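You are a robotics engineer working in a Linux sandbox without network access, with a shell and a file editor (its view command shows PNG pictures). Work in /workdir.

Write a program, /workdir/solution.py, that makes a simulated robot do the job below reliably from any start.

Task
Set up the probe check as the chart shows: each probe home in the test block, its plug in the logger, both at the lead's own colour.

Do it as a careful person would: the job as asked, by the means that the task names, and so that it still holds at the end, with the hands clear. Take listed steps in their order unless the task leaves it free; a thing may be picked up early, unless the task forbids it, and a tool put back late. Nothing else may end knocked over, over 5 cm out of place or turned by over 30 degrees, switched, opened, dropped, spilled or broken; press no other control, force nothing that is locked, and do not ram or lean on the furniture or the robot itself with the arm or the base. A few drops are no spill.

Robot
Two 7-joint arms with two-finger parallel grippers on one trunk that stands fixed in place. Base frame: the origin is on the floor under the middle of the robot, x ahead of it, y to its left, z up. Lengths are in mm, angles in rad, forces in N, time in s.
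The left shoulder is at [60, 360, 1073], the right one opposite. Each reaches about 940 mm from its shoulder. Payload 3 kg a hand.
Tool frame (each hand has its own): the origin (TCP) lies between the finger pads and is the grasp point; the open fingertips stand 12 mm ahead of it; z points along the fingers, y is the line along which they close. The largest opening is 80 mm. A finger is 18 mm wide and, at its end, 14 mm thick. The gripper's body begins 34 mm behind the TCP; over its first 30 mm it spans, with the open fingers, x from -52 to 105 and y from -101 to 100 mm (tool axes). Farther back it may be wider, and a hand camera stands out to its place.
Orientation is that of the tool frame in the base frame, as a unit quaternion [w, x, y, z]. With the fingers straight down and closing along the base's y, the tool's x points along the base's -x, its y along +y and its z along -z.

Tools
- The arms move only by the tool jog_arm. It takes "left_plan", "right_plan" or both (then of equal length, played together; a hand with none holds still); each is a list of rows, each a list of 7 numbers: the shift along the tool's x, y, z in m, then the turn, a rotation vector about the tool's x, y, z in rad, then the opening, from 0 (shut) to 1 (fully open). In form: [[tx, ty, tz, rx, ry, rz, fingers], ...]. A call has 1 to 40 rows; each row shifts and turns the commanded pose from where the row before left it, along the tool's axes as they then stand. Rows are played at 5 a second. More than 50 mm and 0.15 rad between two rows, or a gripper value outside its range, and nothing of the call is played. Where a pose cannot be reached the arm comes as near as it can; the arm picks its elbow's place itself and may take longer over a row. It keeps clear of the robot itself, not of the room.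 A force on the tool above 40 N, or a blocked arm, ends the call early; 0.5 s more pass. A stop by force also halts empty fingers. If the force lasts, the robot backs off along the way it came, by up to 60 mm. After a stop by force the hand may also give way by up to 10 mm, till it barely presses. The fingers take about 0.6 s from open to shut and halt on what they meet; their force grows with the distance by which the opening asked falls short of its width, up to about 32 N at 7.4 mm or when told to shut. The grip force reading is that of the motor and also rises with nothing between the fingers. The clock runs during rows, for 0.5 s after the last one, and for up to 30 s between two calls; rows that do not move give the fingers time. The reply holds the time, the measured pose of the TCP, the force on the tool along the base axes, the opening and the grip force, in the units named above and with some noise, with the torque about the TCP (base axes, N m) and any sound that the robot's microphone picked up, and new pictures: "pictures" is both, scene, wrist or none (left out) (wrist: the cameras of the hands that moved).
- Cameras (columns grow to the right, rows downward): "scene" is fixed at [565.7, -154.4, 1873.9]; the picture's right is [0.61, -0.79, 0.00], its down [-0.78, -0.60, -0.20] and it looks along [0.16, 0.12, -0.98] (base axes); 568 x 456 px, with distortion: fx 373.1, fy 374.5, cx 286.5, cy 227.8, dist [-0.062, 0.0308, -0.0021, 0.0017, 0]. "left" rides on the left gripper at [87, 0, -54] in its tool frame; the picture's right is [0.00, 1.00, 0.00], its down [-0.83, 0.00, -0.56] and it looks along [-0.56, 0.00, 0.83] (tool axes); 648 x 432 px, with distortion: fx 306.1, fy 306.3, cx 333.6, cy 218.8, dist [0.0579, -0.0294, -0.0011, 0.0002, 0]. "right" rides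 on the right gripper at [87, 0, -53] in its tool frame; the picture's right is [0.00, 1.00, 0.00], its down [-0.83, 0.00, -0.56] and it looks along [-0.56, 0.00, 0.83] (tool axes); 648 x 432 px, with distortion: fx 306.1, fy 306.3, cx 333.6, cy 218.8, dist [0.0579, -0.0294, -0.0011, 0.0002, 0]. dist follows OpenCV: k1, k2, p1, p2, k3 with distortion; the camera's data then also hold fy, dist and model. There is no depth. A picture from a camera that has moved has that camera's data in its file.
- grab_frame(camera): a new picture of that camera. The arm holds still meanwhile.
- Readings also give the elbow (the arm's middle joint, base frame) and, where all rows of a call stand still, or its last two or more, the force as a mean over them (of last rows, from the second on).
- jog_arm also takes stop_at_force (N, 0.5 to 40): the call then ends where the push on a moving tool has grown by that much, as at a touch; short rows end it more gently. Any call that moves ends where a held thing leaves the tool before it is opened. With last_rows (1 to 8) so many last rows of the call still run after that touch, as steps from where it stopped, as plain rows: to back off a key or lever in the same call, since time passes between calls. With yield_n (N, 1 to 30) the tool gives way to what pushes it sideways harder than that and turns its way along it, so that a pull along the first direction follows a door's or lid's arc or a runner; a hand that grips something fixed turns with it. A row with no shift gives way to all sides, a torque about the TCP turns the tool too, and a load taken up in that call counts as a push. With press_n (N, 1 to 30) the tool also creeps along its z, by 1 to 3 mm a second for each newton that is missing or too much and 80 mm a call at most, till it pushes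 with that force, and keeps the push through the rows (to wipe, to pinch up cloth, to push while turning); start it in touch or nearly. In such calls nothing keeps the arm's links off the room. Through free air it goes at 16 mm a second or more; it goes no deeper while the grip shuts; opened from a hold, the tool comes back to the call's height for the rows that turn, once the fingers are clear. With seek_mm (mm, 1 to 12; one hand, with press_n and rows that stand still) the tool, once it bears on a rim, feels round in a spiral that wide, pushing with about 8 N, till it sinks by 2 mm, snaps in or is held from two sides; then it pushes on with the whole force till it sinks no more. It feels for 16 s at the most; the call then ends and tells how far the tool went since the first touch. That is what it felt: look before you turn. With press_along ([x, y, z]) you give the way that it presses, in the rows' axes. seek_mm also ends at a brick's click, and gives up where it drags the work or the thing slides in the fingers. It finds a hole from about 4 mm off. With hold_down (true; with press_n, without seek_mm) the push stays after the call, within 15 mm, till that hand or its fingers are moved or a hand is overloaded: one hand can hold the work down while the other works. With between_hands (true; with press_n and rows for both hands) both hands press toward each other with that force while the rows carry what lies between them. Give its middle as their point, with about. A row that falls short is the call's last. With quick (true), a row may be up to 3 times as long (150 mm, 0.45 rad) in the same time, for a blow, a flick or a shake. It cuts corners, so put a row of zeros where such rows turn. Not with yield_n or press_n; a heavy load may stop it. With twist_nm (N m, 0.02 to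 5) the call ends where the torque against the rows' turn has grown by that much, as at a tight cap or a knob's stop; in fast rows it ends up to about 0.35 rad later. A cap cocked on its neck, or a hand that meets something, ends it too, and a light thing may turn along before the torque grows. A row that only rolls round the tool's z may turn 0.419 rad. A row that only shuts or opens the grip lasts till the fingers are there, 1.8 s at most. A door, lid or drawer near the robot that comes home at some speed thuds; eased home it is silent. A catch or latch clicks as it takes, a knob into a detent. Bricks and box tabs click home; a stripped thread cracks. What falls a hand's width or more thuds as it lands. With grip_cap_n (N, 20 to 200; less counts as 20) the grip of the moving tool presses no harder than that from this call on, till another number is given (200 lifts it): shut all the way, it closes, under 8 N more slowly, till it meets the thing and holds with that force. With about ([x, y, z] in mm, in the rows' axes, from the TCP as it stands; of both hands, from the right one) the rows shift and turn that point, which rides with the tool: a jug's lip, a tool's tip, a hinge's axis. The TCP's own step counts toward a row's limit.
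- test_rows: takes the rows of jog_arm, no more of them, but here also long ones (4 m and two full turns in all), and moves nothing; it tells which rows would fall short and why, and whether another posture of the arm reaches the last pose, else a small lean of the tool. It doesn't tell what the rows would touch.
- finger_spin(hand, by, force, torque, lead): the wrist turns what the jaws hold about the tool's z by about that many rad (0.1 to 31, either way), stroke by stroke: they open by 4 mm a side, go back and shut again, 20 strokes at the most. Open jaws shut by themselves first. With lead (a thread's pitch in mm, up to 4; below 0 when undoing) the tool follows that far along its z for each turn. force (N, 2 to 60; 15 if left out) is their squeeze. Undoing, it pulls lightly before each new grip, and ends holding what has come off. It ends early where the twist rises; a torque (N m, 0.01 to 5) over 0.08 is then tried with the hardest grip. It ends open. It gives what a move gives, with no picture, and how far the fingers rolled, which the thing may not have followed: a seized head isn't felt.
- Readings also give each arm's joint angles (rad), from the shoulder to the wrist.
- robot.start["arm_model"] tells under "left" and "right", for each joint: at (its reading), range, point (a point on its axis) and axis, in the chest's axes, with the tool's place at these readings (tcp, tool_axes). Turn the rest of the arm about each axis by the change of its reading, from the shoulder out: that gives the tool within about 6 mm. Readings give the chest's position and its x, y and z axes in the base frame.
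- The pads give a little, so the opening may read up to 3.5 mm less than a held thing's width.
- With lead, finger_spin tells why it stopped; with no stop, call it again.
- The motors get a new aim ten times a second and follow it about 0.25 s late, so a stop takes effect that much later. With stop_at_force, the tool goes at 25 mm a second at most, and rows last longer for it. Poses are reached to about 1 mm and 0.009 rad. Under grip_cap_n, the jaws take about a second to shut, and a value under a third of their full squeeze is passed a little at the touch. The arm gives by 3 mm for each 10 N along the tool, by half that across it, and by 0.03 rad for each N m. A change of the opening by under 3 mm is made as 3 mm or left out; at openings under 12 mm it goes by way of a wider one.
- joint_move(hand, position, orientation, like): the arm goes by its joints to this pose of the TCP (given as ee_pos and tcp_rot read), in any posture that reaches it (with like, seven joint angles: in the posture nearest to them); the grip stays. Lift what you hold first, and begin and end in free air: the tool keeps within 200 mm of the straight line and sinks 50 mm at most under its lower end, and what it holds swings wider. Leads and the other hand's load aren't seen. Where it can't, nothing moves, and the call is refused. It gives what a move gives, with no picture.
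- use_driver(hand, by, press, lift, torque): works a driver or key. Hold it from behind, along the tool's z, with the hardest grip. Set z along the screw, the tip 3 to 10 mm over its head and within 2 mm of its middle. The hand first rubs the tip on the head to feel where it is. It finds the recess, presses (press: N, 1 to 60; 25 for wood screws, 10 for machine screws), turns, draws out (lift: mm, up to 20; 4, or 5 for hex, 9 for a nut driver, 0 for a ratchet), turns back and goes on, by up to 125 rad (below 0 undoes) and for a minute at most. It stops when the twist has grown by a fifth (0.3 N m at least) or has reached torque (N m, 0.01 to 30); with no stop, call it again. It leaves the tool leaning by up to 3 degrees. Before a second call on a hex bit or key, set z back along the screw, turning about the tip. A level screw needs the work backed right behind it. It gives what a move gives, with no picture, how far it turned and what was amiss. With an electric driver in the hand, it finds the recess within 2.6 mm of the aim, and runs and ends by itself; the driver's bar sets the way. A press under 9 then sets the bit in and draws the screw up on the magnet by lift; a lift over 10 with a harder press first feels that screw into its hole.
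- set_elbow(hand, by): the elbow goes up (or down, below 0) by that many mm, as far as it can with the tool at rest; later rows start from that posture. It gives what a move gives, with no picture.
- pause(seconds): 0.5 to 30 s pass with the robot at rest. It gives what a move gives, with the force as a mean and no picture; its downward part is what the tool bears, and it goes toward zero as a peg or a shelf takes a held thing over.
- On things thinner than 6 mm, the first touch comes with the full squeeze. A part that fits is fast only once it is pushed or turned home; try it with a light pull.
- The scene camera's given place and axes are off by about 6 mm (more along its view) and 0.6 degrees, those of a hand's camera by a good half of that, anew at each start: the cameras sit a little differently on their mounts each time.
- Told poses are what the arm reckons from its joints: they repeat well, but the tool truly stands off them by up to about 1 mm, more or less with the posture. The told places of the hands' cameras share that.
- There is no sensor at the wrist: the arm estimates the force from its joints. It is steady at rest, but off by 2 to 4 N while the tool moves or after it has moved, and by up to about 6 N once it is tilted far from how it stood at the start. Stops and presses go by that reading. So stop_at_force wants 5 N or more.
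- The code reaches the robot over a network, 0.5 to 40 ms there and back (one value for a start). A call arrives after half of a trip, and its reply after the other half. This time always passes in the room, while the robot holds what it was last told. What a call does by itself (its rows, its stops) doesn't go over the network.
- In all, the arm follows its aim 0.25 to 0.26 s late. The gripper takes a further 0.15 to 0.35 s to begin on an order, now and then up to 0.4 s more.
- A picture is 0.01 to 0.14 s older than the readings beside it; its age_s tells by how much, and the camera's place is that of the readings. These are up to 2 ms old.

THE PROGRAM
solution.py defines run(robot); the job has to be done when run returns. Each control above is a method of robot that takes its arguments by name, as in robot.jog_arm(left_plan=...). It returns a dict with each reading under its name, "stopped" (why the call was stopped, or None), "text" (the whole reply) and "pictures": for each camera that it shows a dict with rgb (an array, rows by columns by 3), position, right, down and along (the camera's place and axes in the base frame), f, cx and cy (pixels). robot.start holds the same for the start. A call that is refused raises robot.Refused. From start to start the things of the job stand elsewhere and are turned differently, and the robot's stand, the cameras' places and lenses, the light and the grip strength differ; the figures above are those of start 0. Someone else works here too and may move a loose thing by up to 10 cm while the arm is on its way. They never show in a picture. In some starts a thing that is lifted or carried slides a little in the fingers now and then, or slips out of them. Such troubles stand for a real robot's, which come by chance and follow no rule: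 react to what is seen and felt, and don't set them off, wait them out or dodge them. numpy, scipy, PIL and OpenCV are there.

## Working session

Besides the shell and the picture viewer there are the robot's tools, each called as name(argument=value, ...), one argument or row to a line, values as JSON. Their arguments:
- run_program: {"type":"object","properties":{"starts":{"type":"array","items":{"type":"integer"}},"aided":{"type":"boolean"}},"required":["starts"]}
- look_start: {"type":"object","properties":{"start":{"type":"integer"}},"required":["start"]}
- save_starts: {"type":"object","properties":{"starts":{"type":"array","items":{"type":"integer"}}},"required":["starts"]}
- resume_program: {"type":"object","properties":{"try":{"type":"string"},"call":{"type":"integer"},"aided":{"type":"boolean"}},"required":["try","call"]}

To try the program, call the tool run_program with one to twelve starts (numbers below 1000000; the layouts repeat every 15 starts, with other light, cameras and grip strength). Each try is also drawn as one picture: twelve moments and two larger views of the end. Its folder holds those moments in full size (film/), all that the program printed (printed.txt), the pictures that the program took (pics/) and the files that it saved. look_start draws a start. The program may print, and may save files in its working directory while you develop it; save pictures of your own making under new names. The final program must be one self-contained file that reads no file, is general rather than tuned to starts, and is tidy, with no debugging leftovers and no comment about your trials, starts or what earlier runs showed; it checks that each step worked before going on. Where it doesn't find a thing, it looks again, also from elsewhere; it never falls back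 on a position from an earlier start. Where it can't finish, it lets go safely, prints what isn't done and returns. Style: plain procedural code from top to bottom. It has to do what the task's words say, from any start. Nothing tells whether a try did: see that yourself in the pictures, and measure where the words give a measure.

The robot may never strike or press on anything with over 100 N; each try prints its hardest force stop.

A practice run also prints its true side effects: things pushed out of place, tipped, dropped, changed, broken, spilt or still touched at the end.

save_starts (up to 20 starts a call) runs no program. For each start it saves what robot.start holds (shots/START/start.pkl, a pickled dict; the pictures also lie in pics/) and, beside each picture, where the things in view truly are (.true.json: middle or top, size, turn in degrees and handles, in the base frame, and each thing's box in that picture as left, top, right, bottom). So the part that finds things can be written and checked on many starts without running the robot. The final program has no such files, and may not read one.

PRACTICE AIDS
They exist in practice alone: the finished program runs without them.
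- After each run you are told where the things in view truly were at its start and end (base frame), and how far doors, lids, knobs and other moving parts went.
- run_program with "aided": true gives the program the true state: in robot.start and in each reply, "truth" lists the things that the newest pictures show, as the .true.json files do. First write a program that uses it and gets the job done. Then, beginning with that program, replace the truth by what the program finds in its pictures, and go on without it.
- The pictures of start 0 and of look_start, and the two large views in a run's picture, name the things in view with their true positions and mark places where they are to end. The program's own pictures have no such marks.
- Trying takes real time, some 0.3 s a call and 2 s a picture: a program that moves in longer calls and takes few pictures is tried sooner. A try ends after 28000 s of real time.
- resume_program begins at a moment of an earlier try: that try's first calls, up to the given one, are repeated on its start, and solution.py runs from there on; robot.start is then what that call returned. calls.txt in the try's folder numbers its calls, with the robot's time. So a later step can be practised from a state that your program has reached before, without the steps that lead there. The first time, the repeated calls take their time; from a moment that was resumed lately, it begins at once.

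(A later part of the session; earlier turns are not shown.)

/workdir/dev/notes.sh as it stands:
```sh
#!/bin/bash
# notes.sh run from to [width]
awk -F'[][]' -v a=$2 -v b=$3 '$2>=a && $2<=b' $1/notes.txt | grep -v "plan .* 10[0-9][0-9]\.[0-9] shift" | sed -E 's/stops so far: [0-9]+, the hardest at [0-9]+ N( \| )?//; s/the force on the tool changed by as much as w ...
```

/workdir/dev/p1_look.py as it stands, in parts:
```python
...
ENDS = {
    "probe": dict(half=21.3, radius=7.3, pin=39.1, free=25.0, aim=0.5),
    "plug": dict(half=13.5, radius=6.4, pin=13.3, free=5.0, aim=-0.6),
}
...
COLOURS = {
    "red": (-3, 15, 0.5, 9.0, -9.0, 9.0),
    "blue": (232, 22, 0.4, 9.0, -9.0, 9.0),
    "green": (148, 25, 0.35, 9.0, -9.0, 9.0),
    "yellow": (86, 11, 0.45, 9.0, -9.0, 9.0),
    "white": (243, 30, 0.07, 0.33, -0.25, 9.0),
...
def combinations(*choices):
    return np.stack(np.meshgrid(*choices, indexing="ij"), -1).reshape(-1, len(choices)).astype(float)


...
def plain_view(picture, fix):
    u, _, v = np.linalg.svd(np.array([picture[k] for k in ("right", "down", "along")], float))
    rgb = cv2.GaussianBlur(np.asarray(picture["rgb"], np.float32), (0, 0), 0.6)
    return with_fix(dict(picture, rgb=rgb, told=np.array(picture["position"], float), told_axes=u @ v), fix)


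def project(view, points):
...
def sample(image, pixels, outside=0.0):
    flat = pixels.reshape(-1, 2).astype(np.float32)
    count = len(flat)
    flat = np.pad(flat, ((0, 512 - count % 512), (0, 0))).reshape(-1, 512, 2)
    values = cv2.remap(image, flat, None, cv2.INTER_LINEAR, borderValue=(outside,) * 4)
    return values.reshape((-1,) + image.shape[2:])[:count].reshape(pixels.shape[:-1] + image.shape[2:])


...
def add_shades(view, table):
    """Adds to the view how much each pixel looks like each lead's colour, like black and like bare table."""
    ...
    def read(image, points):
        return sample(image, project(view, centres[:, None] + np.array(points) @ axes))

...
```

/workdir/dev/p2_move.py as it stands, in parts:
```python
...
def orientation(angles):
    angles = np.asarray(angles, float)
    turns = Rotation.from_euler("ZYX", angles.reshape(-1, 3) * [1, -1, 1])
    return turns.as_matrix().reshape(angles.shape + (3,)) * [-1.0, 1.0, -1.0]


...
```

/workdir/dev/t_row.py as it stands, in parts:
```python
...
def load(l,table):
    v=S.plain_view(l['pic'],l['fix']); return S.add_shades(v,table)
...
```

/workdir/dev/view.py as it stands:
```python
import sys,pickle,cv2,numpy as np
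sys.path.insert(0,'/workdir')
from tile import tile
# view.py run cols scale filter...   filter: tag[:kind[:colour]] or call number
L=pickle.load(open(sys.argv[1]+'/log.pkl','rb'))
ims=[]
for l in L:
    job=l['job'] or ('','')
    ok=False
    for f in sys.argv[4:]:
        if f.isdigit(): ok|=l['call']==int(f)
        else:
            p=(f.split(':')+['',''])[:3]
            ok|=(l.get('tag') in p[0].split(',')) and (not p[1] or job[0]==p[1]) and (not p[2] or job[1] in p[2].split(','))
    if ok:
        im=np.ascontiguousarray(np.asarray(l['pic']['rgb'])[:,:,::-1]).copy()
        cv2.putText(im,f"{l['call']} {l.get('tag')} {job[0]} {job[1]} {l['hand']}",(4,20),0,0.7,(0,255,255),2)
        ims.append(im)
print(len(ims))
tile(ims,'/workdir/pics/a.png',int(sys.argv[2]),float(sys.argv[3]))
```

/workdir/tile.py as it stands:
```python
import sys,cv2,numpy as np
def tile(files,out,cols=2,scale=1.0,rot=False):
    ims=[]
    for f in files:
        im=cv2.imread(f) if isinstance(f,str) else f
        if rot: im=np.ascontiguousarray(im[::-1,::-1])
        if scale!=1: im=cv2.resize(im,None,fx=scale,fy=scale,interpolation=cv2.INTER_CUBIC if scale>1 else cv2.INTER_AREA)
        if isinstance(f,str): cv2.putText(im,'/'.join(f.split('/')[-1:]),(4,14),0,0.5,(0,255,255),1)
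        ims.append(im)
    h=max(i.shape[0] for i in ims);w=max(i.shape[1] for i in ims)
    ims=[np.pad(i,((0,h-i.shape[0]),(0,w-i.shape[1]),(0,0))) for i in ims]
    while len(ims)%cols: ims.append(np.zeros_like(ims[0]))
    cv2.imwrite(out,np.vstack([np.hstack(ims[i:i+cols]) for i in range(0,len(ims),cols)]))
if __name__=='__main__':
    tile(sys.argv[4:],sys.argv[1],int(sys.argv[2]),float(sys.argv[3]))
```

View /workdir/pics/a.png

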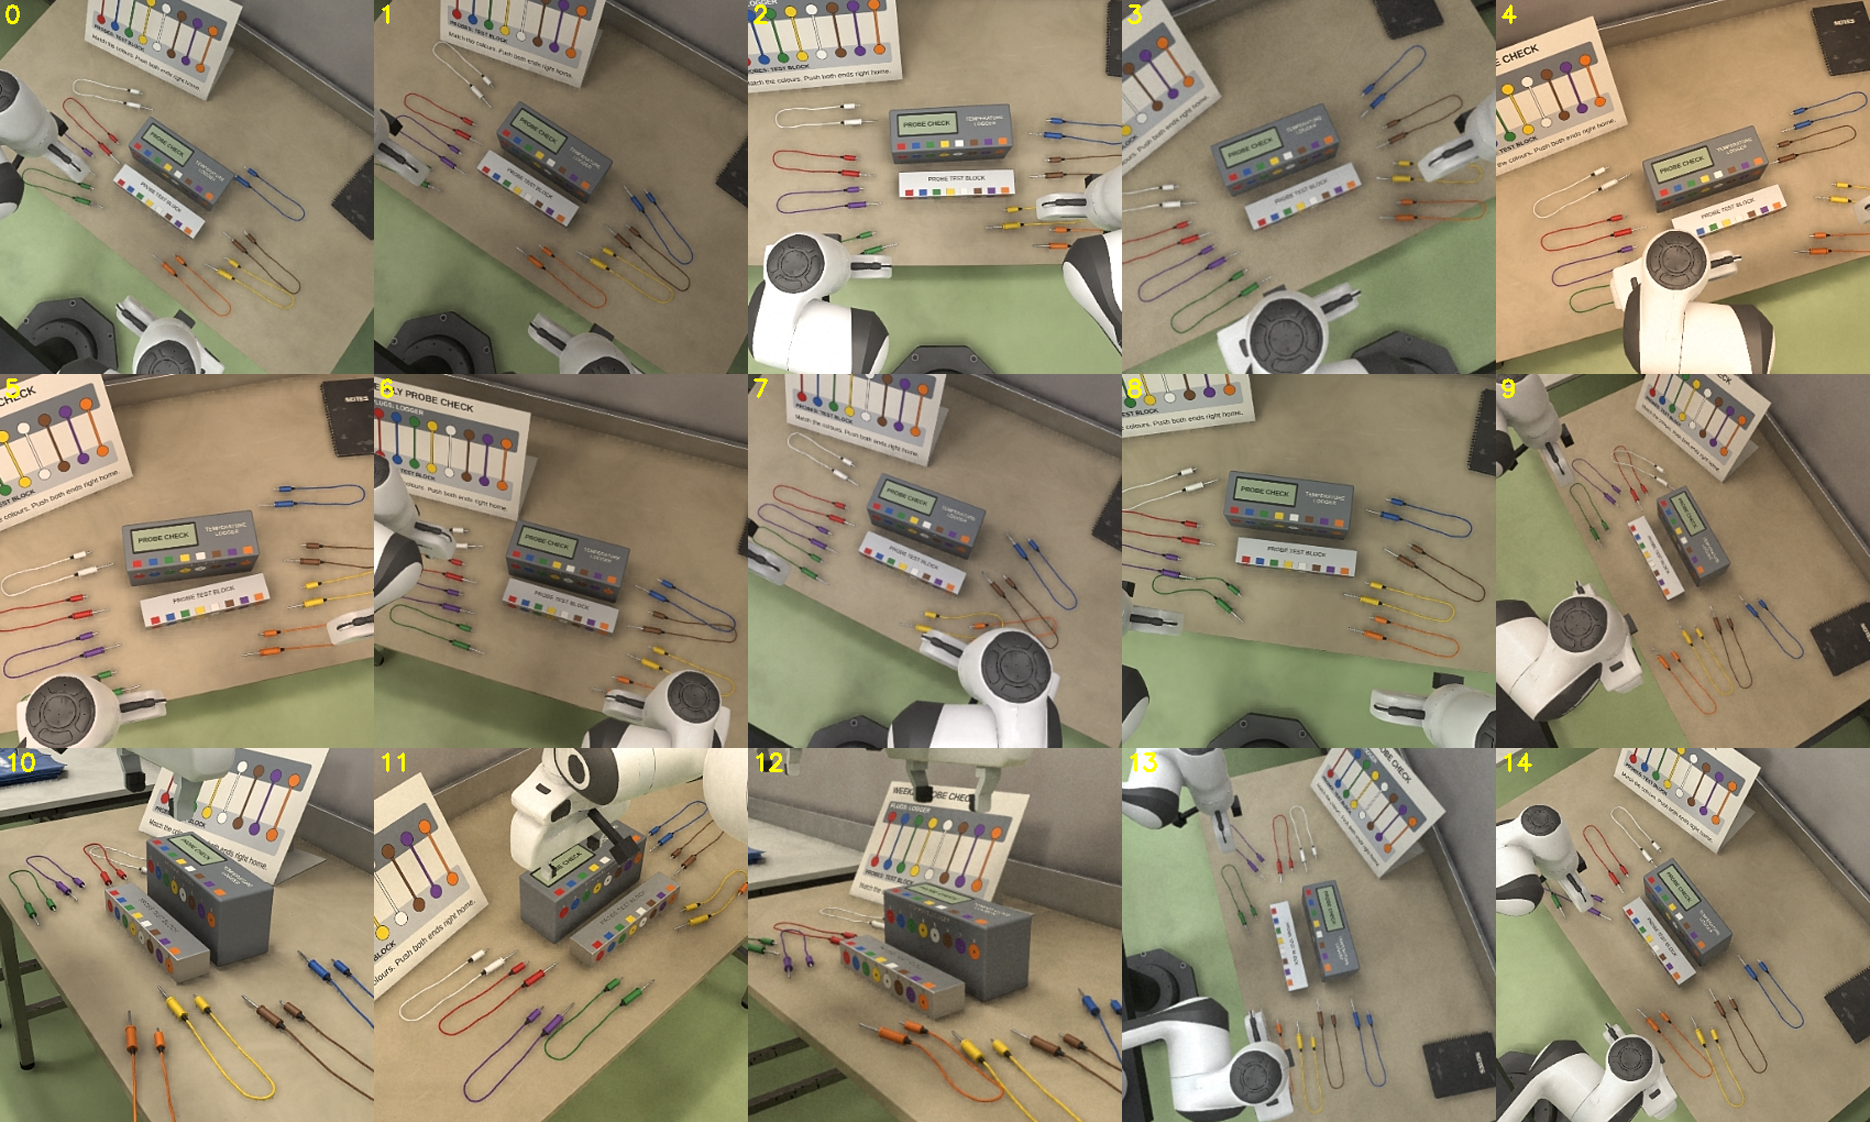

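```bash
cd /workdir && cat > dev/t_ends.py <<'E'
import pickle,glob,sys,numpy as np,re
np.set_printoptions(precision=0,suppress=True,linewidth=200)
seen={}
for run in sorted(glob.glob('runs/01[4-8]*')):
    try: S=pickle.load(open(run+'/state.pkl','rb'))
    except Exception as e: continue
    if not S: continue
    st=int(re.search(r'start(\d+)',run).group(1))
    w=pickle.loads(S[min(S)])
    if w.get('home'): continue
    seen[st%15]=(run,w)
for k in sorted(seen):
    run,w=seen[k]; row=w['rows']['probe']
    ax=np.array([[np.cos(row[3]),np.sin(row[3])],[-np.sin(row[3]),np.cos(row[3])]])
    print(k,run,row[:2])
    out=[]
    for c in w['colours']:
        f=lambda kind:(lambda p:'(%4d,%4d)'%tuple(ax@(p[:2]-row[:2])) if p is not None else '    ?      ')(w['ends'].get((kind,c)))
        out.append(f"{c[:3]} {f('probe')}{f('plug')}")
    print('   ',' '.join(out[:4]));print('   ',' '.join(out[4:]))
E
python dev/t_ends.py; python dev/view.py runs/018_start41 2 1 survey | head
```

```text
0 runs/018_start60 [663. -14.]
    gre ( -91, 176)( -53, 196) ora (-100,-127)( -63,-139) pur ( -10, 247)(  27, 253) yel ( -23,-259)(  15,-262)
    red (  64, 217)( 104, 219) bro (  61,-248)(  98,-263) whi ( 221, 231)( 258, 254) blu ( 217,-154)( 254,-162)
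1 runs/016_start31 [670.  -2.]
    ora (-111,-115)( -73,-125) gre (-106, 246)( -66, 262) yel ( -29,-249)(   9,-254) pur ( -22, 218)(  15, 225)
    bro (  52,-269)(  88,-283) red (  60, 230)(  98, 241) blu ( 153,-252)( 185,-274) whi ( 181, 268)( 225, 265)
2 runs/016_start32 [669.  -6.]
    gre (-120, 200)( -83, 218) ora (-120,-237)( -82,-247) yel ( -69,-127)( -30,-133) pur ( -11, 238)(  26, 247)
    bro (  50,-240)(  88,-246) red (  66, 254)( 105, 257) blu ( 150,-245)( 187,-257) whi ( 196, 249)( 239, 258)
3 runs/016_start33 [669.  89.]
    ora (-106,-202)( -74,-224) gre (-117, 196)( -77, 211) yel ( -17,-236)(  13,-259) pur ( -32, 244)(   5, 255)
    red (  44, 284)(  83, 289) bro (  78,-272)( 117,-277) whi ( 140, 296)( 184, 289) blu ( 185,-270)( 223,-263)
4 runs/018_start49 [663. -17.]
    ora (-120,-175)( -86,-193) gre ( -84, 227)( -41, 231) pur (  -7, 250)(  31, 255) yel ( -19,-273)(  11,-297)
    red (  72, 252)( 111, 256) bro ( 120,-193)( 158,-202) whi ( 199, 247)( 239, 262) blu ( 191,-267)( 230,-275)
5 runs/018_start35 [665.  -7.]
    gre (-113, 231)( -71, 241) ora (-102,-110)( -65,-121) pur ( -20, 254)(  17, 264) yel ( -22,-233)(  16,-241)
    red (  65, 264)( 103, 271) bro (  69,-254)( 103,-272) whi ( 160, 235)( 201, 246) blu ( 217,-237)( 254,-251)
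6 runs/016_start36 [686. -64.]
    ora (-127,-180)( -89,-187) gre (-122, 198)( -80, 204) pur ( -43, 253)(  -5, 262) yel ( -35,-239)(   1,-250)
    red (  33, 274)(  71, 282) bro (  44,-222)(  85,-229) whi ( 115, 289)( 154, 307) blu ( 131,-214)( 168,-231)
7 runs/018_start37 [671.  85.]
    gre ( -97, 233)( -55, 236) yel (-104, -92)( -66, -92) ora ( -81,-229)( -43,-216) pur ( -17, 247)(  20, 253)
    red (  62, 233)( 100, 244) bro (  61,-221)(  89,-246) whi ( 181, 281)( 224, 283) blu ( 179,-238)( 208,-265)
8 runs/016_start38 [680. -18.]
    ora (-123,-196)( -87,-209) gre ( -98, 150)( -59, 133) pur ( -39, 286)(  -1, 290) yel ( -46,-178)(  -8,-191)
    red (  42, 251)(  81, 256) bro (  54,-255)(  86,-278) blu ( 156,-207)( 193,-221) whi ( 174, 260)( 209, 285)
9 runs/018_start39 [653.  17.]
    gre (-104, 167)( -62, 176) ora ( -90,-286)( -51,-285) yel (   3,-254)(  42,-259) pur (  -8, 256)(  24, 275)
    red (  68, 228)( 106, 234) bro ( 101,-263)( 138,-276) whi ( 172, 229)( 188, 275) blu ( 215,-275)( 254,-274)
10 runs/018_start40 [670. -49.]
    gre (-127, 194)( -84, 199) ora (-119,-222)( -87,-243) pur ( -40, 250)(  -3, 261) yel ( -33,-194)(   4,-204)
    red (  52, 249)(  88, 254) bro (  72,-276)( 110,-280) whi ( 144, 227)( 179, 254) blu ( 211,-220)( 248,-232)
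11 runs/018_start41 [668.  -7.]
    ora (-119,-262)( -80,-264) gre ( -98, 132)( -55, 137) yel ( -68,-113)( -35,-132) pur ( -41, 280)(  -4, 291)
    red (  56, 233)(  95, 238) bro (  54,-247)(  93,-252) whi ( 131, 269)( 173, 275) blu ( 141,-273)( 180,-279)
12 runs/016_start42 [673. -46.]
    gre ( -97, 289)( -61, 313) ora ( -79,-148)( -40,-144) pur ( -81, 179)( -42, 171) yel ( -19,-245)(  15,-261)
    red (  49, 224)(  83, 243) bro (  65,-293)( 104,-306) whi ( 165, 256)( 355,-489) blu ( 210,-249)( 238,-276)
13 runs/018_start43 [ 656. -109.]
    ora ( -88,-223)( -50,-231) gre ( -91, 120)( -52, 136) yel (   0,-280)(  38,-291) pur ( -25, 291)(   4, 315)
    bro (  74,-231)( 111,-242) red (  59, 268)(  98, 271) whi ( 144, 290)( 187, 299) blu ( 177,-257)( 215,-265)
14 runs/016_start44 [679.  41.]
    gre (-137, 278)( -95, 282) ora (-113,-175)( -75,-177) pur ( -66, 189)( -34, 215) yel ( -29,-276)(   4,-293)
    red (  38, 240)(  77, 246) bro (  59,-244)(  95,-257) whi ( 160, 246)( 202, 255) blu ( 188,-213)( 227,-222)
8
```

View /workdir/pics/a.png

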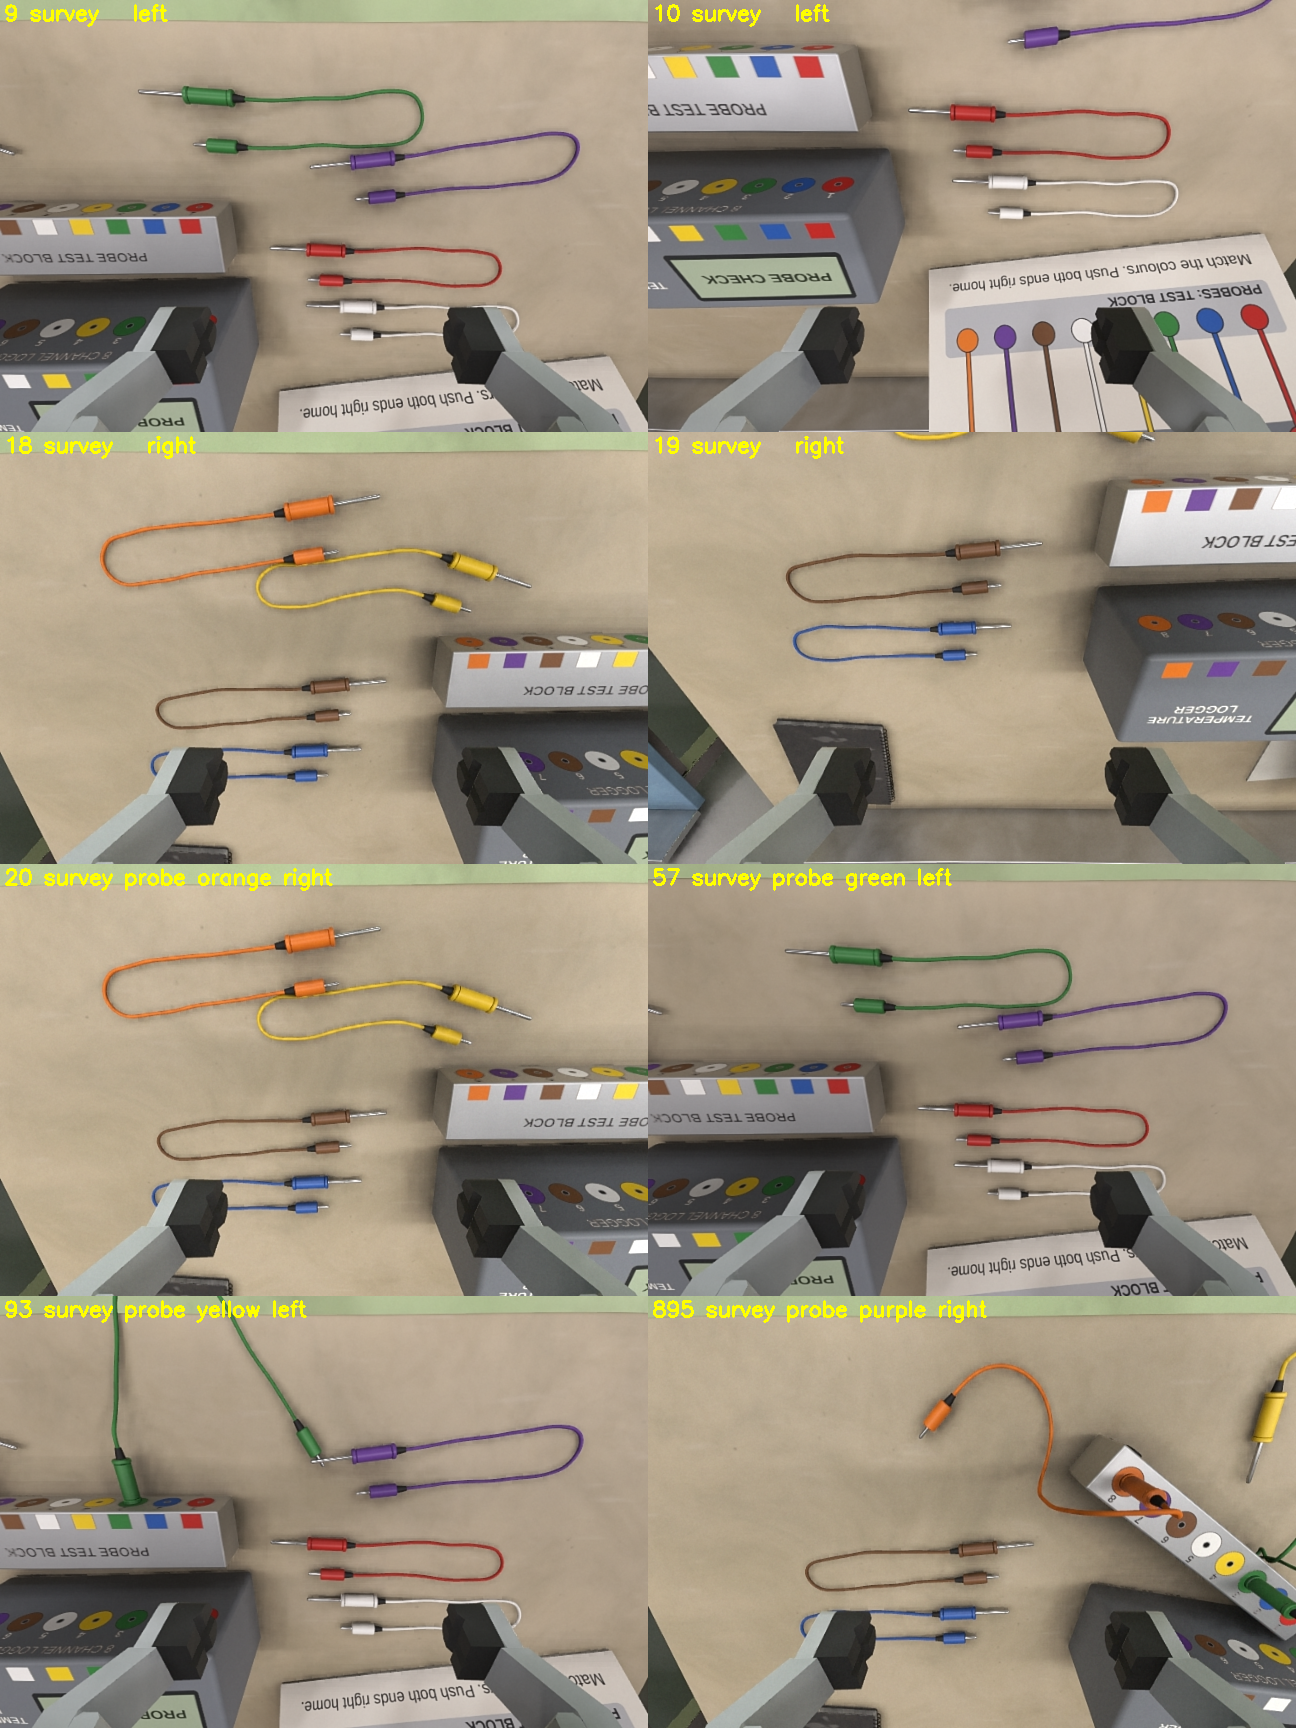

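```bash
cd /workdir && cat > dev/t_lift.py <<'E'
import pickle,glob,sys,numpy as np,re
rows=[]
for run in sorted(glob.glob('runs/01[5-9]*')+glob.glob('runs/02*')):
    try: L=pickle.load(open(run+'/log.pkl','rb'))
    except Exception as e: continue
    N={}
    for l in open(run+'/notes.txt'):
        m=re.match(r'\[(\d+)\]\s+([lr]) ([\d.]+) .*err (.*) F \[([^\]]*)\].* o ([\d.]+)',l)
        if m: N[int(m.group(1))]=(float(m.group(3)),m.group(4),[float(x) for x in m.group(5).split(',')],float(m.group(6)))
    for l in L:
        if l.get('tag')=='lifted':
            c=l['call']; t,e,F,o=N[c]; t1,_,F1,o1=N[c-1]; t2=N[c-2][0]; F0=N[c-3][2]
            e=[float(x) for x in e.strip('[] ').split()]
            rows.append((run[5:],c,l['job'],o1,o,round(t1-t2,1),F,F0,e))
for kind in('probe','plug'):
    R=[r for r in rows if r[2][0]==kind]
    o=np.array([r[4] for r in R]);o1=np.array([r[3] for r in R]); F=np.array([r[6] for r in R]);F0=np.array([r[7] for r in R]); e=np.array([r[8] for r in R])
    print(kind,len(R),'o1',np.percentile(o1,[0,2,50,98,100]),'o',np.percentile(o,[0,2,50,98,100]))
    print(' F',np.percentile(F,[0,2,50,98,100],axis=0).T.round(1).tolist(),'dF',np.percentile(F-F0,[0,2,50,98,100],axis=0).T.round(1).tolist())
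    print(' e',np.percentile(np.linalg.norm(e,axis=1),[0,50,98,100]))
    for r in R:
        if r[4]>np.median(o)+0.45 or r[3]>np.median(o1)+0.6 or r[6][2]<-3.5 or np.linalg.norm(r[8])>2.5 or r[5]>2.5 or r[4]<np.median(o)-0.6: print('  ',r)
E
python dev/t_lift.py
```

```text
probe 155 o1 [12.1 12.2 12.4 12.7 13.9] o [12.1 12.2 12.4 12.7 13.7]
 F [[-3.4, -2.2, 0.0, 2.8, 3.6], [-3.4, -2.0, 0.1, 2.1, 2.6], [-7.5, -3.3, -0.8, 0.9, 1.6]] dF [[-2.6, -2.0, 0.0, 2.0, 3.4], [-3.3, -2.4, 0.0, 2.0, 2.4], [-6.6, -3.6, -1.0, 1.4, 2.5]]
 e [0.1        0.66332496 1.48691174 6.99571297]
   ('017_start45', 103, ('probe', 'purple'), 12.3, 12.3, 1.7, [-2.2, -0.6, -5.0], [-2.2, 0.2, -2.0], [-0.3, -0.0, -0.2])
   ('017_start45', 227, ('probe', 'red'), 12.3, 12.3, 1.8, [-1.5, 1.9, -4.1], [-2.2, 4.1, -0.5], [0.2, 0.5, -0.2])
   ('018_start41', 99, ('probe', 'yellow'), 13.5, 13.7, 6.1, [3.6, 2.6, -7.5], [0.5, 0.6, -0.9], [1.8, 3.3, -5.9])
   ('018_start41', 114, ('probe', 'yellow'), 13.9, 13.7, 6.1, [1.5, -0.4, -1.0], [0.6, 0.3, -0.5], [0.3, -0.2, -0.7])
   ('018_start60', 280, ('probe', 'white'), 13.5, 13.5, 1.9, [-1.3, 1.1, -1.3], [-1.6, -0.5, 0.1], [0.3, -0.0, -0.0])
plug 122 o1 [11.5 11.5 11.7 12.2 12.3] o [11.5 11.5 11.7 12.2 12.2]
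 F [[-2.6, -1.9, -0.3, 1.6, 1.8], [-2.6, -2.2, 0.0, 2.4, 2.7], [-4.2, -3.0, -0.8, 1.8, 2.8]] dF [[-2.2, -2.0, 0.1, 1.9, 2.8], [-3.5, -2.6, -0.1, 1.9, 2.1], [-3.6, -3.0, -1.0, 1.1, 2.7]]
 e [0.1        0.62837691 2.32023906 2.81780056]
   ('016_start32', 382, ('plug', 'white'), 11.6, 11.6, 1.8, [-0.1, 2.3, -4.2], [-0.8, 2.6, -0.6], [0.1, -0.2, -0.7])
   ('016_start38', 545, ('plug', 'green'), 12.3, 12.2, 5.4, [0.2, 1.6, 0.1], [-0.4, 3.0, 1.4], [-0.0, -0.1, -0.4])
   ('018_start43', 396, ('plug', 'blue'), 12.2, 12.2, 1.7, [-1.2, 0.5, -1.6], [-1.4, 1.1, 0.0], [0.3, 0.1, -0.2])
   ('018_start43', 433, ('plug', 'white'), 12.2, 12.2, 1.7, [-1.0, 1.2, 2.2], [1.0, 1.5, -0.5], [-0.3, -0.4, -0.1])
   ('018_start43', 512, ('plug', 'purple'), 12.2, 12.2, 1.5, [0.1, 0.2, 0.5], [-1.4, 3.1, 0.8], [0.1, -0.7, -0.8])
   ('018_start43', 601, ('plug', 'orange'), 12.2, 12.2, 1.7, [0.2, 1.8, 0.2], [-1.0, 1.6, -0.2], [0.1, -0.1, -0.4])
   ('018_start49', 507, ('plug', 'yellow'), 11.6, 11.6, 1.7, [-0.8, -1.4, 0.3], [-0.7, -0.6, 0.3], [-1.1, 1.2, -2.3])
```

```bash
cd /workdir && python - <<'E'
import sys,pickle,cv2,numpy as np
sys.path.insert(0,'/workdir')
from tile import tile
ims=[]
for run,calls in (('018_start60',(275,280)),('016_start38',(540,545)),('018_start43',(428,433)),('018_start41',(94,99))):
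    L=pickle.load(open('runs/'+run+'/log.pkl','rb'))
    for l in L:
        if l['call'] in calls:
            im=np.ascontiguousarray(np.asarray(l['pic']['rgb'])[:,:,::-1]).copy()
            cv2.putText(im,f"{run} {l['call']} {l.get('tag')} {l['job']}",(4,20),0,0.6,(0,255,255),2); ims.append(im)
print(len(ims)); tile(ims,'pics/a.png',2,1.0)
E
dev/notes.sh runs/018_start60 274 284
```

```text
7
[274] r 664.9 [390.5 -450.3 1029.9] [0.1 0.1 0.1] err [0.5 -0.3 -0.1] F [2.0, 0.0, -0.1] o 79.9 
[275] l 669.4 [858.5 243.7 837.3] [-48.5 18.1 0.1] err [-0.6 -1.2 1.3] F [-1.5, -0.6, -0.9] o 30.0 
[275] hover [877.79 220.61 747.3 5.13 0.]
[275] plan left 6.6 shift 1.0 slant 15 [-51. 18. 0.] open 30 depth 8.3 room 19 spare 10 True
[276] l 673.1 [865. 235.7 811.8] [-51.4 17.9 -0.1] err [0. -0.5 -0.5] F [-0.5, 0.0, -1.0] o 30.0 
[277] l 674.5 [871.9 227.9 776.4] [-51.4 17.9 -0.1] err [-0.4 0.9 0.3] F [-1.6, -0.5, 0.1] o 30.0 
[278] l 676.2 [877.3 221.2 755.2] [-51.6 18.2 0.2] err [0.7 -0.5 0.] F [-0.6, 0.7, -0.5] o 30.0 
[279] l 678.1 [877.2 221.2 755.1] [-51.6 18.2 0.2] err F [-0.6, 0.8, -0.5] o 13.5 
[280] l 680.2 [873.6 226. 814.1] [-51.6 18.2 0.2] err [0.3 -0. -0.] F [-1.3, 1.1, -1.3] o 13.5 
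[280] hold [4.45 1.25 7.42] yaw -1.31 pitch 17.38 share 0.72
[280] spot [660. -216. 743.] 3.1
[281] l 686.8 [834.6 238.9 1239.7] [-8.4 44. -0.1] err [0.2 -0.4 -0.3] F [0.1, 1.5, -1.2] o 13.5 
[282] l 694.3 [707.8 -257.1 1240.1] [-43.3 52.7 -0.3] err [-1.7 0.8 0.1] F [0.7, -0.1, -1.7] o 13.5 
[283] l 698.0 [637.7 -208.7 1070.] [-45. 47.7 0.2] err [0.4 0.2 0.] F [-0.9, 0.1, 0.1] o 13.5 
[284] l 701.3 [562.9 -31.1 889.8] [0. 11.9 0.] err [0.4 -0.8 -0.2] F [-0.3, -0.2, 0.0] o 13.5 
```

View /workdir/pics/a.png

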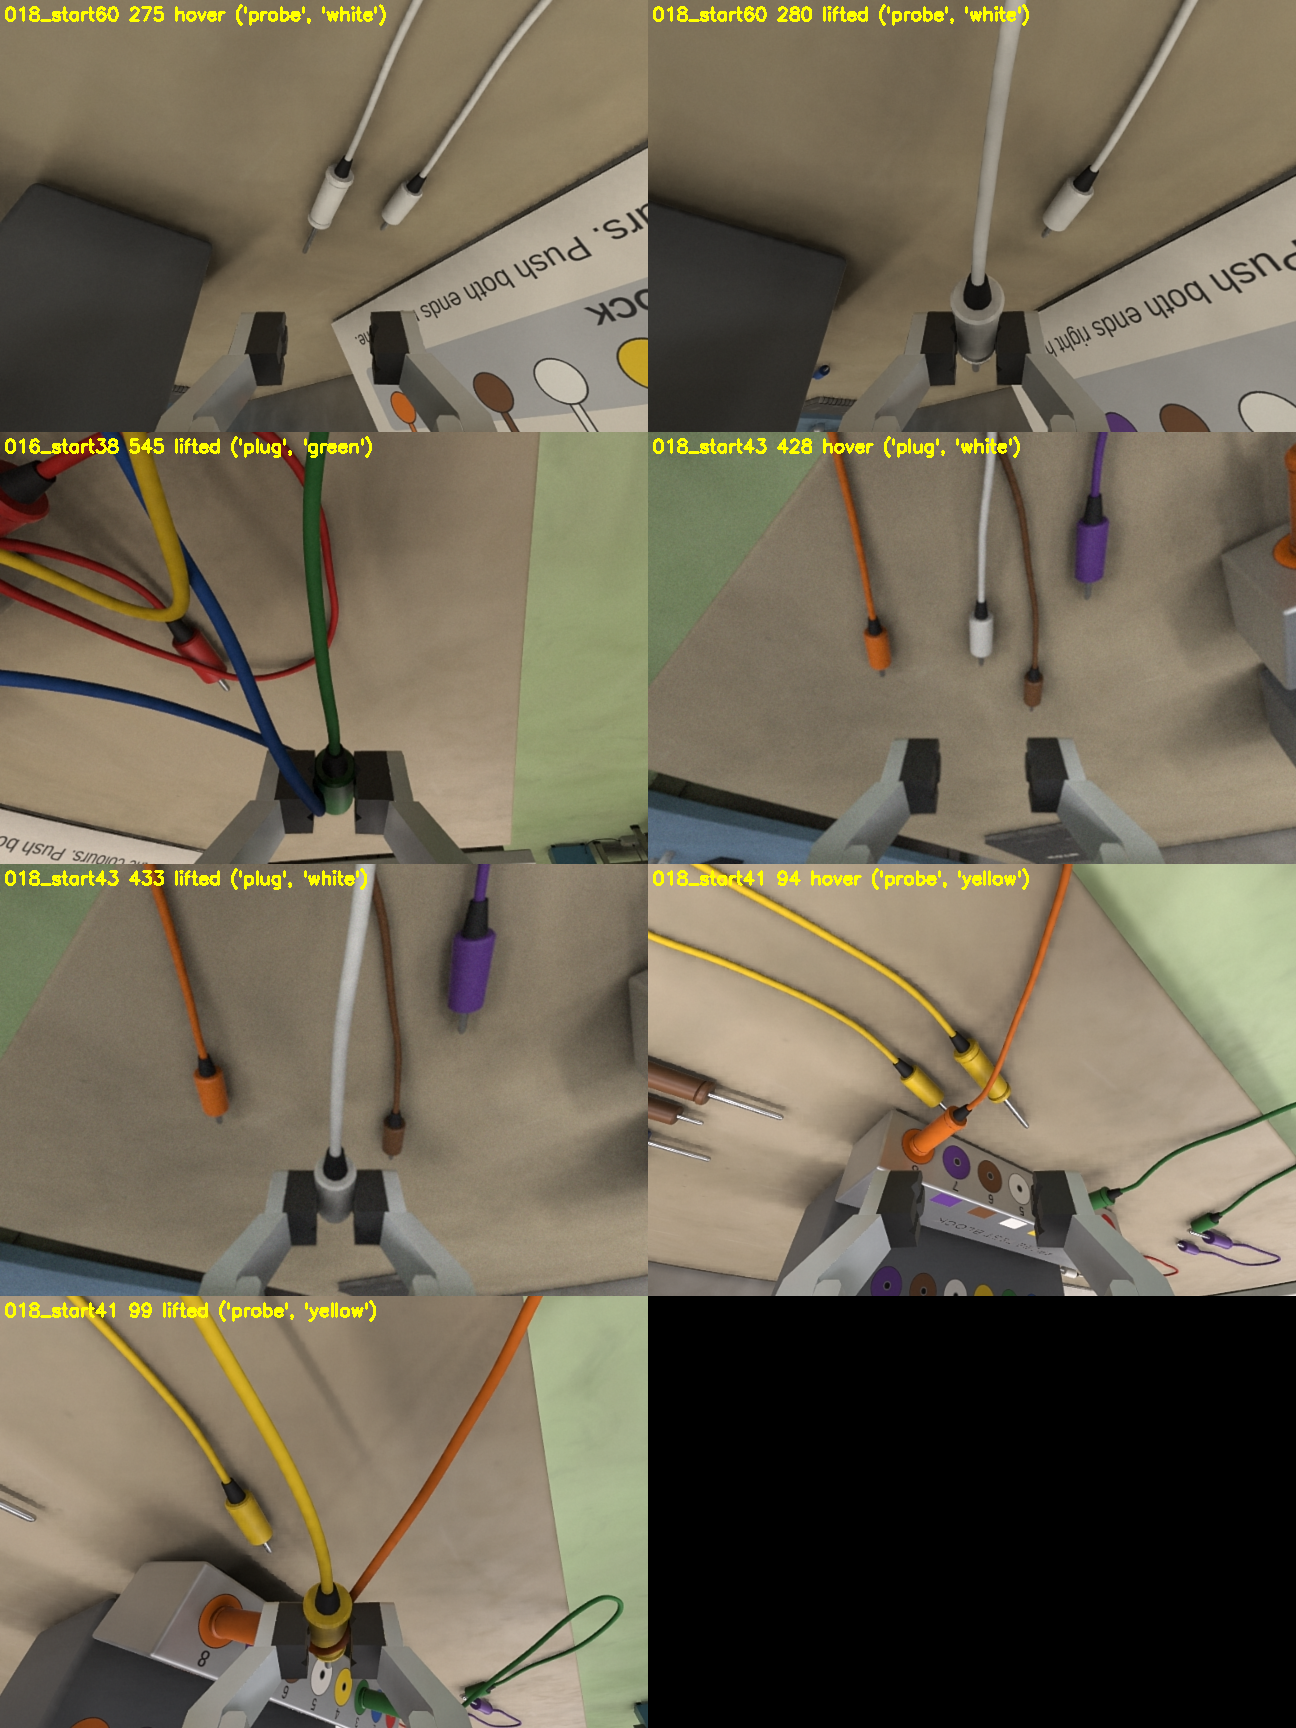

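```bash
cd /workdir && cat > dev/t_snag.py <<'E'
import pickle,glob,sys,numpy as np,re
src=''.join(open(f'dev/{n}.py').read() for n in('p1_look','p2_move','p3_pick','p4_seat'))
exec('\n'.join(l for l in src.split('\n') if not l.endswith('#DEBUG')))
sys.path.insert(0,'/workdir')
from tile import tile
res=[]
pts=combinations([9.0],np.arange(-12,12.1,1.0),np.arange(-6,12.1,1.0))
for run in sorted(glob.glob('runs/01[5-9]*')+glob.glob('runs/02*')):
    try: L=pickle.load(open(run+'/log.pkl','rb'))
    except Exception as e: continue
    for l in L:
        if l.get('tag')=='lifted':
            v=add_shades(plain_view(l['pic'],l['fix']),l['table'])
            p,a=l['pose']; R=orientation(a)
            kind,colour=l['job']
            held=l['held']
            sh=ENDS[kind]
            side=np.array([0,1.0,0]); top=np.cross(held[1],side); top*=-np.sign(top[2])
            g=np.array([held[0]+s*held[1]+sh['radius']*(np.cos(t)*top+np.sin(t)*side) for s in np.linspace(-sh['half']+2,sh['half']-3,15) for t in np.linspace(-1,1,7)])
            pads=combinations([9.0],[-11,-10,-9,-8,-7,7,8,9,10,11],np.arange(-6,11.1,1.0))
            pads=np.r_[pads,combinations(np.arange(-7,9,2.0),[-11,-10,-9,-8,-7,7,8,9,10,11],[-7.0])]
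            px=project(v,p+np.r_[g,pads]@R.T)
            sg={c:sample(v['shades'][c],px[:len(g)]).mean() for c in COLOURS if c!=colour}
            sp={c:sample(v['shades'][c],px[len(g):]).mean() for c in COLOURS if c!=colour}
            im=np.ascontiguousarray(np.asarray(l['pic']['rgb'])[:,:,::-1]).copy()
            im=cv2.resize(im[250:420,240:430],None,fx=2,fy=2)
            if len(res)%40==0:
                for q in px: cv2.circle(im,(int(2*(q[0]-240)),int(2*(q[1]-250))),0,(0,255,255),1)
            res.append((run[5:],l['call'],l['job'],sg,sp,im))
pickle.dump(res,open('/tmp/snag.pkl','wb'))
E
python dev/t_snag.py && python - <<'E'
import pickle,numpy as np,cv2,sys
sys.path.insert(0,'/workdir')
from tile import tile
res=pickle.load(open('/tmp/snag.pkl','rb'))
for part in (3,4):
    print('grip' if part==3 else 'pads')
    for own in ['red','blue','green','yellow','white','brown','purple','orange']:
        R=[r for r in res if r[2][1]==own]
        print(own.ljust(7),' '.join(f"{c[:3]} {np.sort([r[part][c] for r in R])[-3:].round(2)}" for c in R[0][part]))
tile([r[5] for r in res[::40]],'/workdir/pics/a.png',4,1)
E
```

```text
grip
red     blu [0. 0. 0.] gre [0. 0. 0.] yel [0. 0. 0.] whi [0. 0. 0.] bro [0.1  0.12 0.15] pur [0. 0. 0.] ora [0. 0. 0.]
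blue    red [0. 0. 0.] gre [0. 0. 0.] yel [0. 0. 0.] whi [0.03 0.04 0.06] bro [0. 0. 0.] pur [0. 0. 0.] ora [0. 0. 0.]
green   red [0. 0. 0.] blu [0.   0.   0.01] yel [0. 0. 0.] whi [0. 0. 0.] bro [0. 0. 0.] pur [0. 0. 0.] ora [0. 0. 0.]
yellow  red [0. 0. 0.] blu [0.  0.  0.3] gre [0.   0.   0.03] whi [0.   0.01 0.08] bro [0.02 0.03 0.04] pur [0. 0. 0.] ora [0.   0.01 0.1 ]
white   red [0. 0. 0.] blu [0.   0.   0.01] gre [0. 0. 0.] yel [0. 0. 0.] bro [0. 0. 0.] pur [0. 0. 0.] ora [0. 0. 0.]
brown   red [0. 0. 0.] blu [0. 0. 0.] gre [0. 0. 0.] yel [0. 0. 0.] whi [0.05 0.05 0.05] pur [0. 0. 0.] ora [0. 0. 0.]
purple  red [0. 0. 0.] blu [0. 0. 0.] gre [0. 0. 0.] yel [0. 0. 0.] whi [0.01 0.01 0.02] bro [0. 0. 0.] ora [0. 0. 0.]
orange  red [0. 0. 0.] blu [0. 0. 0.] gre [0. 0. 0.] yel [0.   0.   0.01] whi [0.   0.   0.01] bro [0.79 0.81 0.85] pur [0. 0. 0.]
pads
red     blu [0. 0. 0.] gre [0. 0. 0.] yel [0. 0. 0.] whi [0.02 0.02 0.03] bro [0.03 0.03 0.03] pur [0. 0. 0.] ora [0. 0. 0.]
blue    red [0.   0.   0.02] gre [0. 0. 0.] yel [0. 0. 0.] whi [0.04 0.05 0.06] bro [0.   0.01 0.01] pur [0. 0. 0.] ora [0. 0. 0.]
green   red [0.03 0.04 0.04] blu [0.   0.   0.12] yel [0.   0.   0.01] whi [0.01 0.01 0.01] bro [0.01 0.01 0.02] pur [0.   0.   0.03] ora [0.   0.   0.01]
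yellow  red [0.   0.   0.03] blu [0.   0.07 0.18] gre [0.01 0.02 0.03] whi [0.04 0.04 0.07] bro [0.02 0.02 0.06] pur [0. 0. 0.] ora [0.   0.   0.01]
white   red [0. 0. 0.] blu [0. 0. 0.] gre [0. 0. 0.] yel [0. 0. 0.] bro [0.   0.01 0.01] pur [0. 0. 0.] ora [0.   0.   0.02]
brown   red [0. 0. 0.] blu [0. 0. 0.] gre [0. 0. 0.] yel [0.   0.   0.01] whi [0.03 0.03 0.06] pur [0.   0.   0.01] ora [0. 0. 0.]
purple  red [0.01 0.01 0.01] blu [0. 0. 0.] gre [0.   0.01 0.01] yel [0.   0.   0.01] whi [0.01 0.01 0.02] bro [0.01 0.02 0.02] ora [0. 0. 0.]
orange  red [0. 0. 0.] blu [0. 0. 0.] gre [0.01 0.01 0.02] yel [0. 0. 0.] whi [0.04 0.04 0.05] bro [0.1  0.13 0.13] pur [0.   0.01 0.01]
```

View /workdir/pics/a.png

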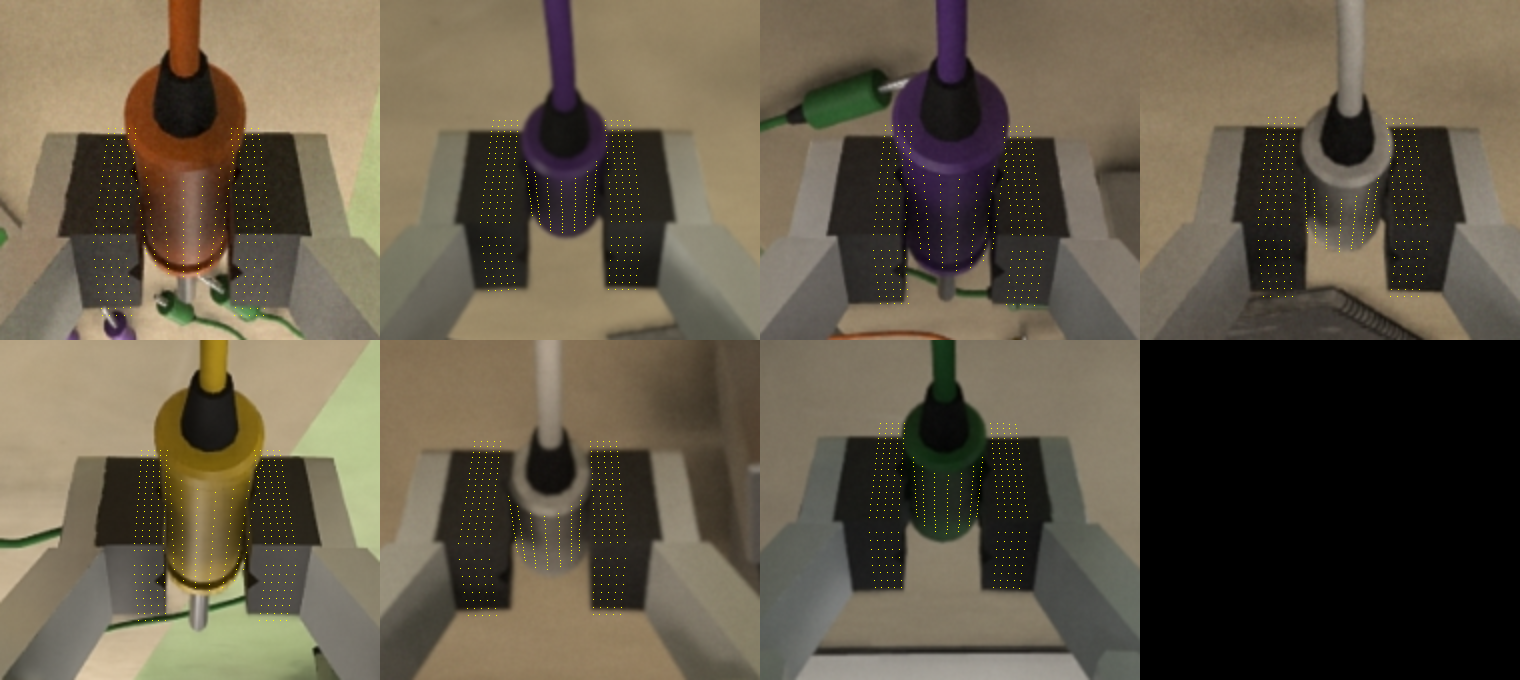

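```bash
cd /workdir && python - <<'E'
import pickle,numpy as np,cv2,sys
sys.path.insert(0,'/workdir')
from tile import tile
res=pickle.load(open('/tmp/snag.pkl','rb'))
ims=[]
for r in res:
    s={c:max(r[3][c],r[4][c]) for c in r[3] if c not in('white','brown')}
    c=max(s,key=s.get)
    if s[c]>0.028:
        print(r[:3],c,round(s[c],2)); 
        L=pickle.load(open('runs/'+r[0]+'/log.pkl','rb'))
        l=[l for l in L if l['call']==r[1]][0]
        im=np.ascontiguousarray(np.asarray(l['pic']['rgb'])[:,:,::-1]).copy()
        cv2.putText(im,f"{r[:3]} {c} {s[c]:.2f}",(4,20),0,0.6,(0,255,255),2); ims.append(im)
tile(ims,'/workdir/pics/a.png',3,0.9)
E
dev/notes.sh runs/018_start37 539 556
```

```text
('016_start30', 438, ('plug', 'green')) red 0.04
('016_start31', 495, ('plug', 'green')) red 0.04
('016_start32', 506, ('plug', 'green')) red 0.03
('016_start38', 545, ('plug', 'green')) blue 0.12
('016_start44', 458, ('plug', 'yellow')) blue 0.18
('018_start37', 548, ('plug', 'yellow')) red 0.03
('018_start39', 526, ('plug', 'yellow')) blue 0.3
('018_start41', 99, ('probe', 'yellow')) orange 0.1
('018_start41', 114, ('probe', 'yellow')) green 0.03
[539] r 1300.1 [742.9 -15.7 881.2] [5. 12.3 0.] err [-0.3 -0.8 0.3] F [-0.5, 0.6, 1.1] o 49.8 
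[539] row (([0.36, 0.07, 0.21, 0.]), 190)
[539] in socket orange plug -0.5 [0. 0.] [760.58 -13.39 819.4] 0.98
[539] ===== plug yellow 1300.1
[539] plan left 0.0 shift -2.5 slant 0 [35. 12. 0.] open 23 depth 8.4 room 17 spare 207 True
[539] plan right 18.1 shift -5.0 slant 0 [35. 18. 0.] open 23 depth 9.2 room 15 spare 24 False
[540] r 1307.4 [389.7 -449.2 1029.2] [0.2 0.2 0.2] err [-0.3 0.8 -0.8] F [0.5, 2.3, 0.9] o 49.8 
[541] l 1310.6 [577. 265.8 836.2] [34.8 11.8 0.4] err [-1. 0.4 -1.6] F [1.2, 0.4, 0.5] o 30.0 
[542] l 1313.8 [604.1 276.9 920.3] [0.1 -9.9 -0.2] err [0.1 0.3 0.3] F [1.8, 0.3, 0.4] o 79.9 
[542] hover [608.99 307.82 746.4 1.07 0.]
[542] plan left 0.8 shift -2.5 slant 0 [61. 12. 0.] open 23 depth 8.4 room 10 spare 138 True
[542] plan right 23.0 shift -2.5 slant -15 [46. 24. 0.] open 28 depth 10.1 room 10 spare 7 False
[543] l 1320.7 [598.8 288.4 837.5] [61. 12.3 0.1] err [0.4 -0.2 -0.3] F [2.2, 0.4, 0.3] o 30.4 
[543] hover [610.66 310.43 746.4 1.09 0.]
[543] plan left 0.2 shift -2.5 slant 0 [63. 12. 0.] open 23 depth 8.4 room 13 spare 134 True
[543] plan right 25.1 shift -2.5 slant 0 [63. 24. -4.] open 23 depth 11.9 room 9 spare 6 False
[544] l 1325.4 [602.6 295.8 813.3] [62.9 11.9 0.3] err [-0.4 0.2 0.] F [1.0, 0.1, 1.2] o 22.4 
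[545] l 1326.8 [606.5 302.2 776.] [62.5 12.1 -0.4] err [-0.1 -0.4 -0.1] F [1.5, 0.8, 2.0] o 22.4 
[546] l 1328.5 [609.4 306.6 754.7] [63. 12.3 0.1] err [0.7 -0.1 0.1] F [1.3, 0.7, 1.1] o 22.4 
[547] l 1330.2 [609.5 306.8 754.9] [62.9 11.8 0.3] err F [1.4, -0.3, 2.0] o 11.6 
[548] l 1332.4 [606.8 303.2 814.4] [62.9 11.8 0.1] err [-0.9 0.1 -0.1] F [1.2, 0.4, 0.3] o 11.6 
[548] hold [-2.31 -0.9 10.4] yaw -0.97 pitch 13.39 share 0.33
[549] l 1338.2 [702.1 110.6 891.2] [4.8 11.7 0.1] err [-0.3 0.4 -1.1] F [0.6, 0.6, 1.1] o 11.6 
[549] row (([-0.28, -0.35, 0.73, -0.]), 283)
[549] hold [-1.04 -1.21 8.53] yaw 0.56 pitch 14.01 share 0.96
[549] steady [802.03 -22.12 883.85] 142 0 28 26.086396380392898
[550] r 1343.6 [804.6 -30.1 893.7] [4.5 0.1 42.9] err [2.1 -2. -0.1] F [-0.5, 1.4, -0.2] o 0.0 
[551] r 1345.4 [802. -22.2 883.] [4.5 0.1 42.9] err [-0. -0.1 5.2] F [-0.3, 1.9, 1.4] o 0.0 stopped in row 6 (right hand): TOUCH
[552] r 1347.3 [801.8 -22.3 882.7] [4.6 0.7 42.9] err F [1.3, 3.3, 26.1] o 0.0 
[553] l 1350.1 [717.4 112.5 827.5] [4.4 13.9 0.3] err [-0.3 0.1 -0.1] F [0.1, -0.7, 1.4] H[1.1, 3.2, 26.2] o 11.6 
[553] row (([-0.41, 0. , 0.1 , -0.]), 131)
[553] hold [-1.16 -1.21 8.81] yaw 0.66 pitch 13.01 share 0.93
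[553] offset [-14.73 0.25 0.01] [0.38 0.91]
[554] l 1352.3 [720.3 113.2 828.4] [4. 13.2 -0.3] err [0. 0.5 0.4] F [0.7, 0.1, 1.1] H[0.9, 3.2, 26.4] o 11.6 
[554] row (([-0.26, 0.28, 0.09, 0.]), 129)
[554] hold [-1.03 -0.83 8.8] yaw 0.38 pitch 13.44 share 0.98
[554] offset [-11.78 0.29 0.23] [-0.44 -0.24]
[555] l 1354.7 [724. 112.7 828.1] [4. 13.2 -0.3] err [-0.1 -0.5 -0.1] F [-0.7, 1.0, 1.1] H[0.9, 3.1, 26.3] o 11.6 
[555] row (([-0.13, -0.21, -0.07, -0.]), 132)
[555] hold [-0.8 -0.92 9.27] yaw 0.42 pitch 13.42 share 0.96
[555] offset [-8.12 -0.39 -0.5]
[556] l 1356.5 [727.5 113.7 828.8] [4. 13.2 -0.3] err [0.4 0.4 0.2] F [-0.7, -0.6, 0.9] H[0.9, 3.2, 26.2] o 11.6 
[556] offset [-4.55 0.32 0.2]
```

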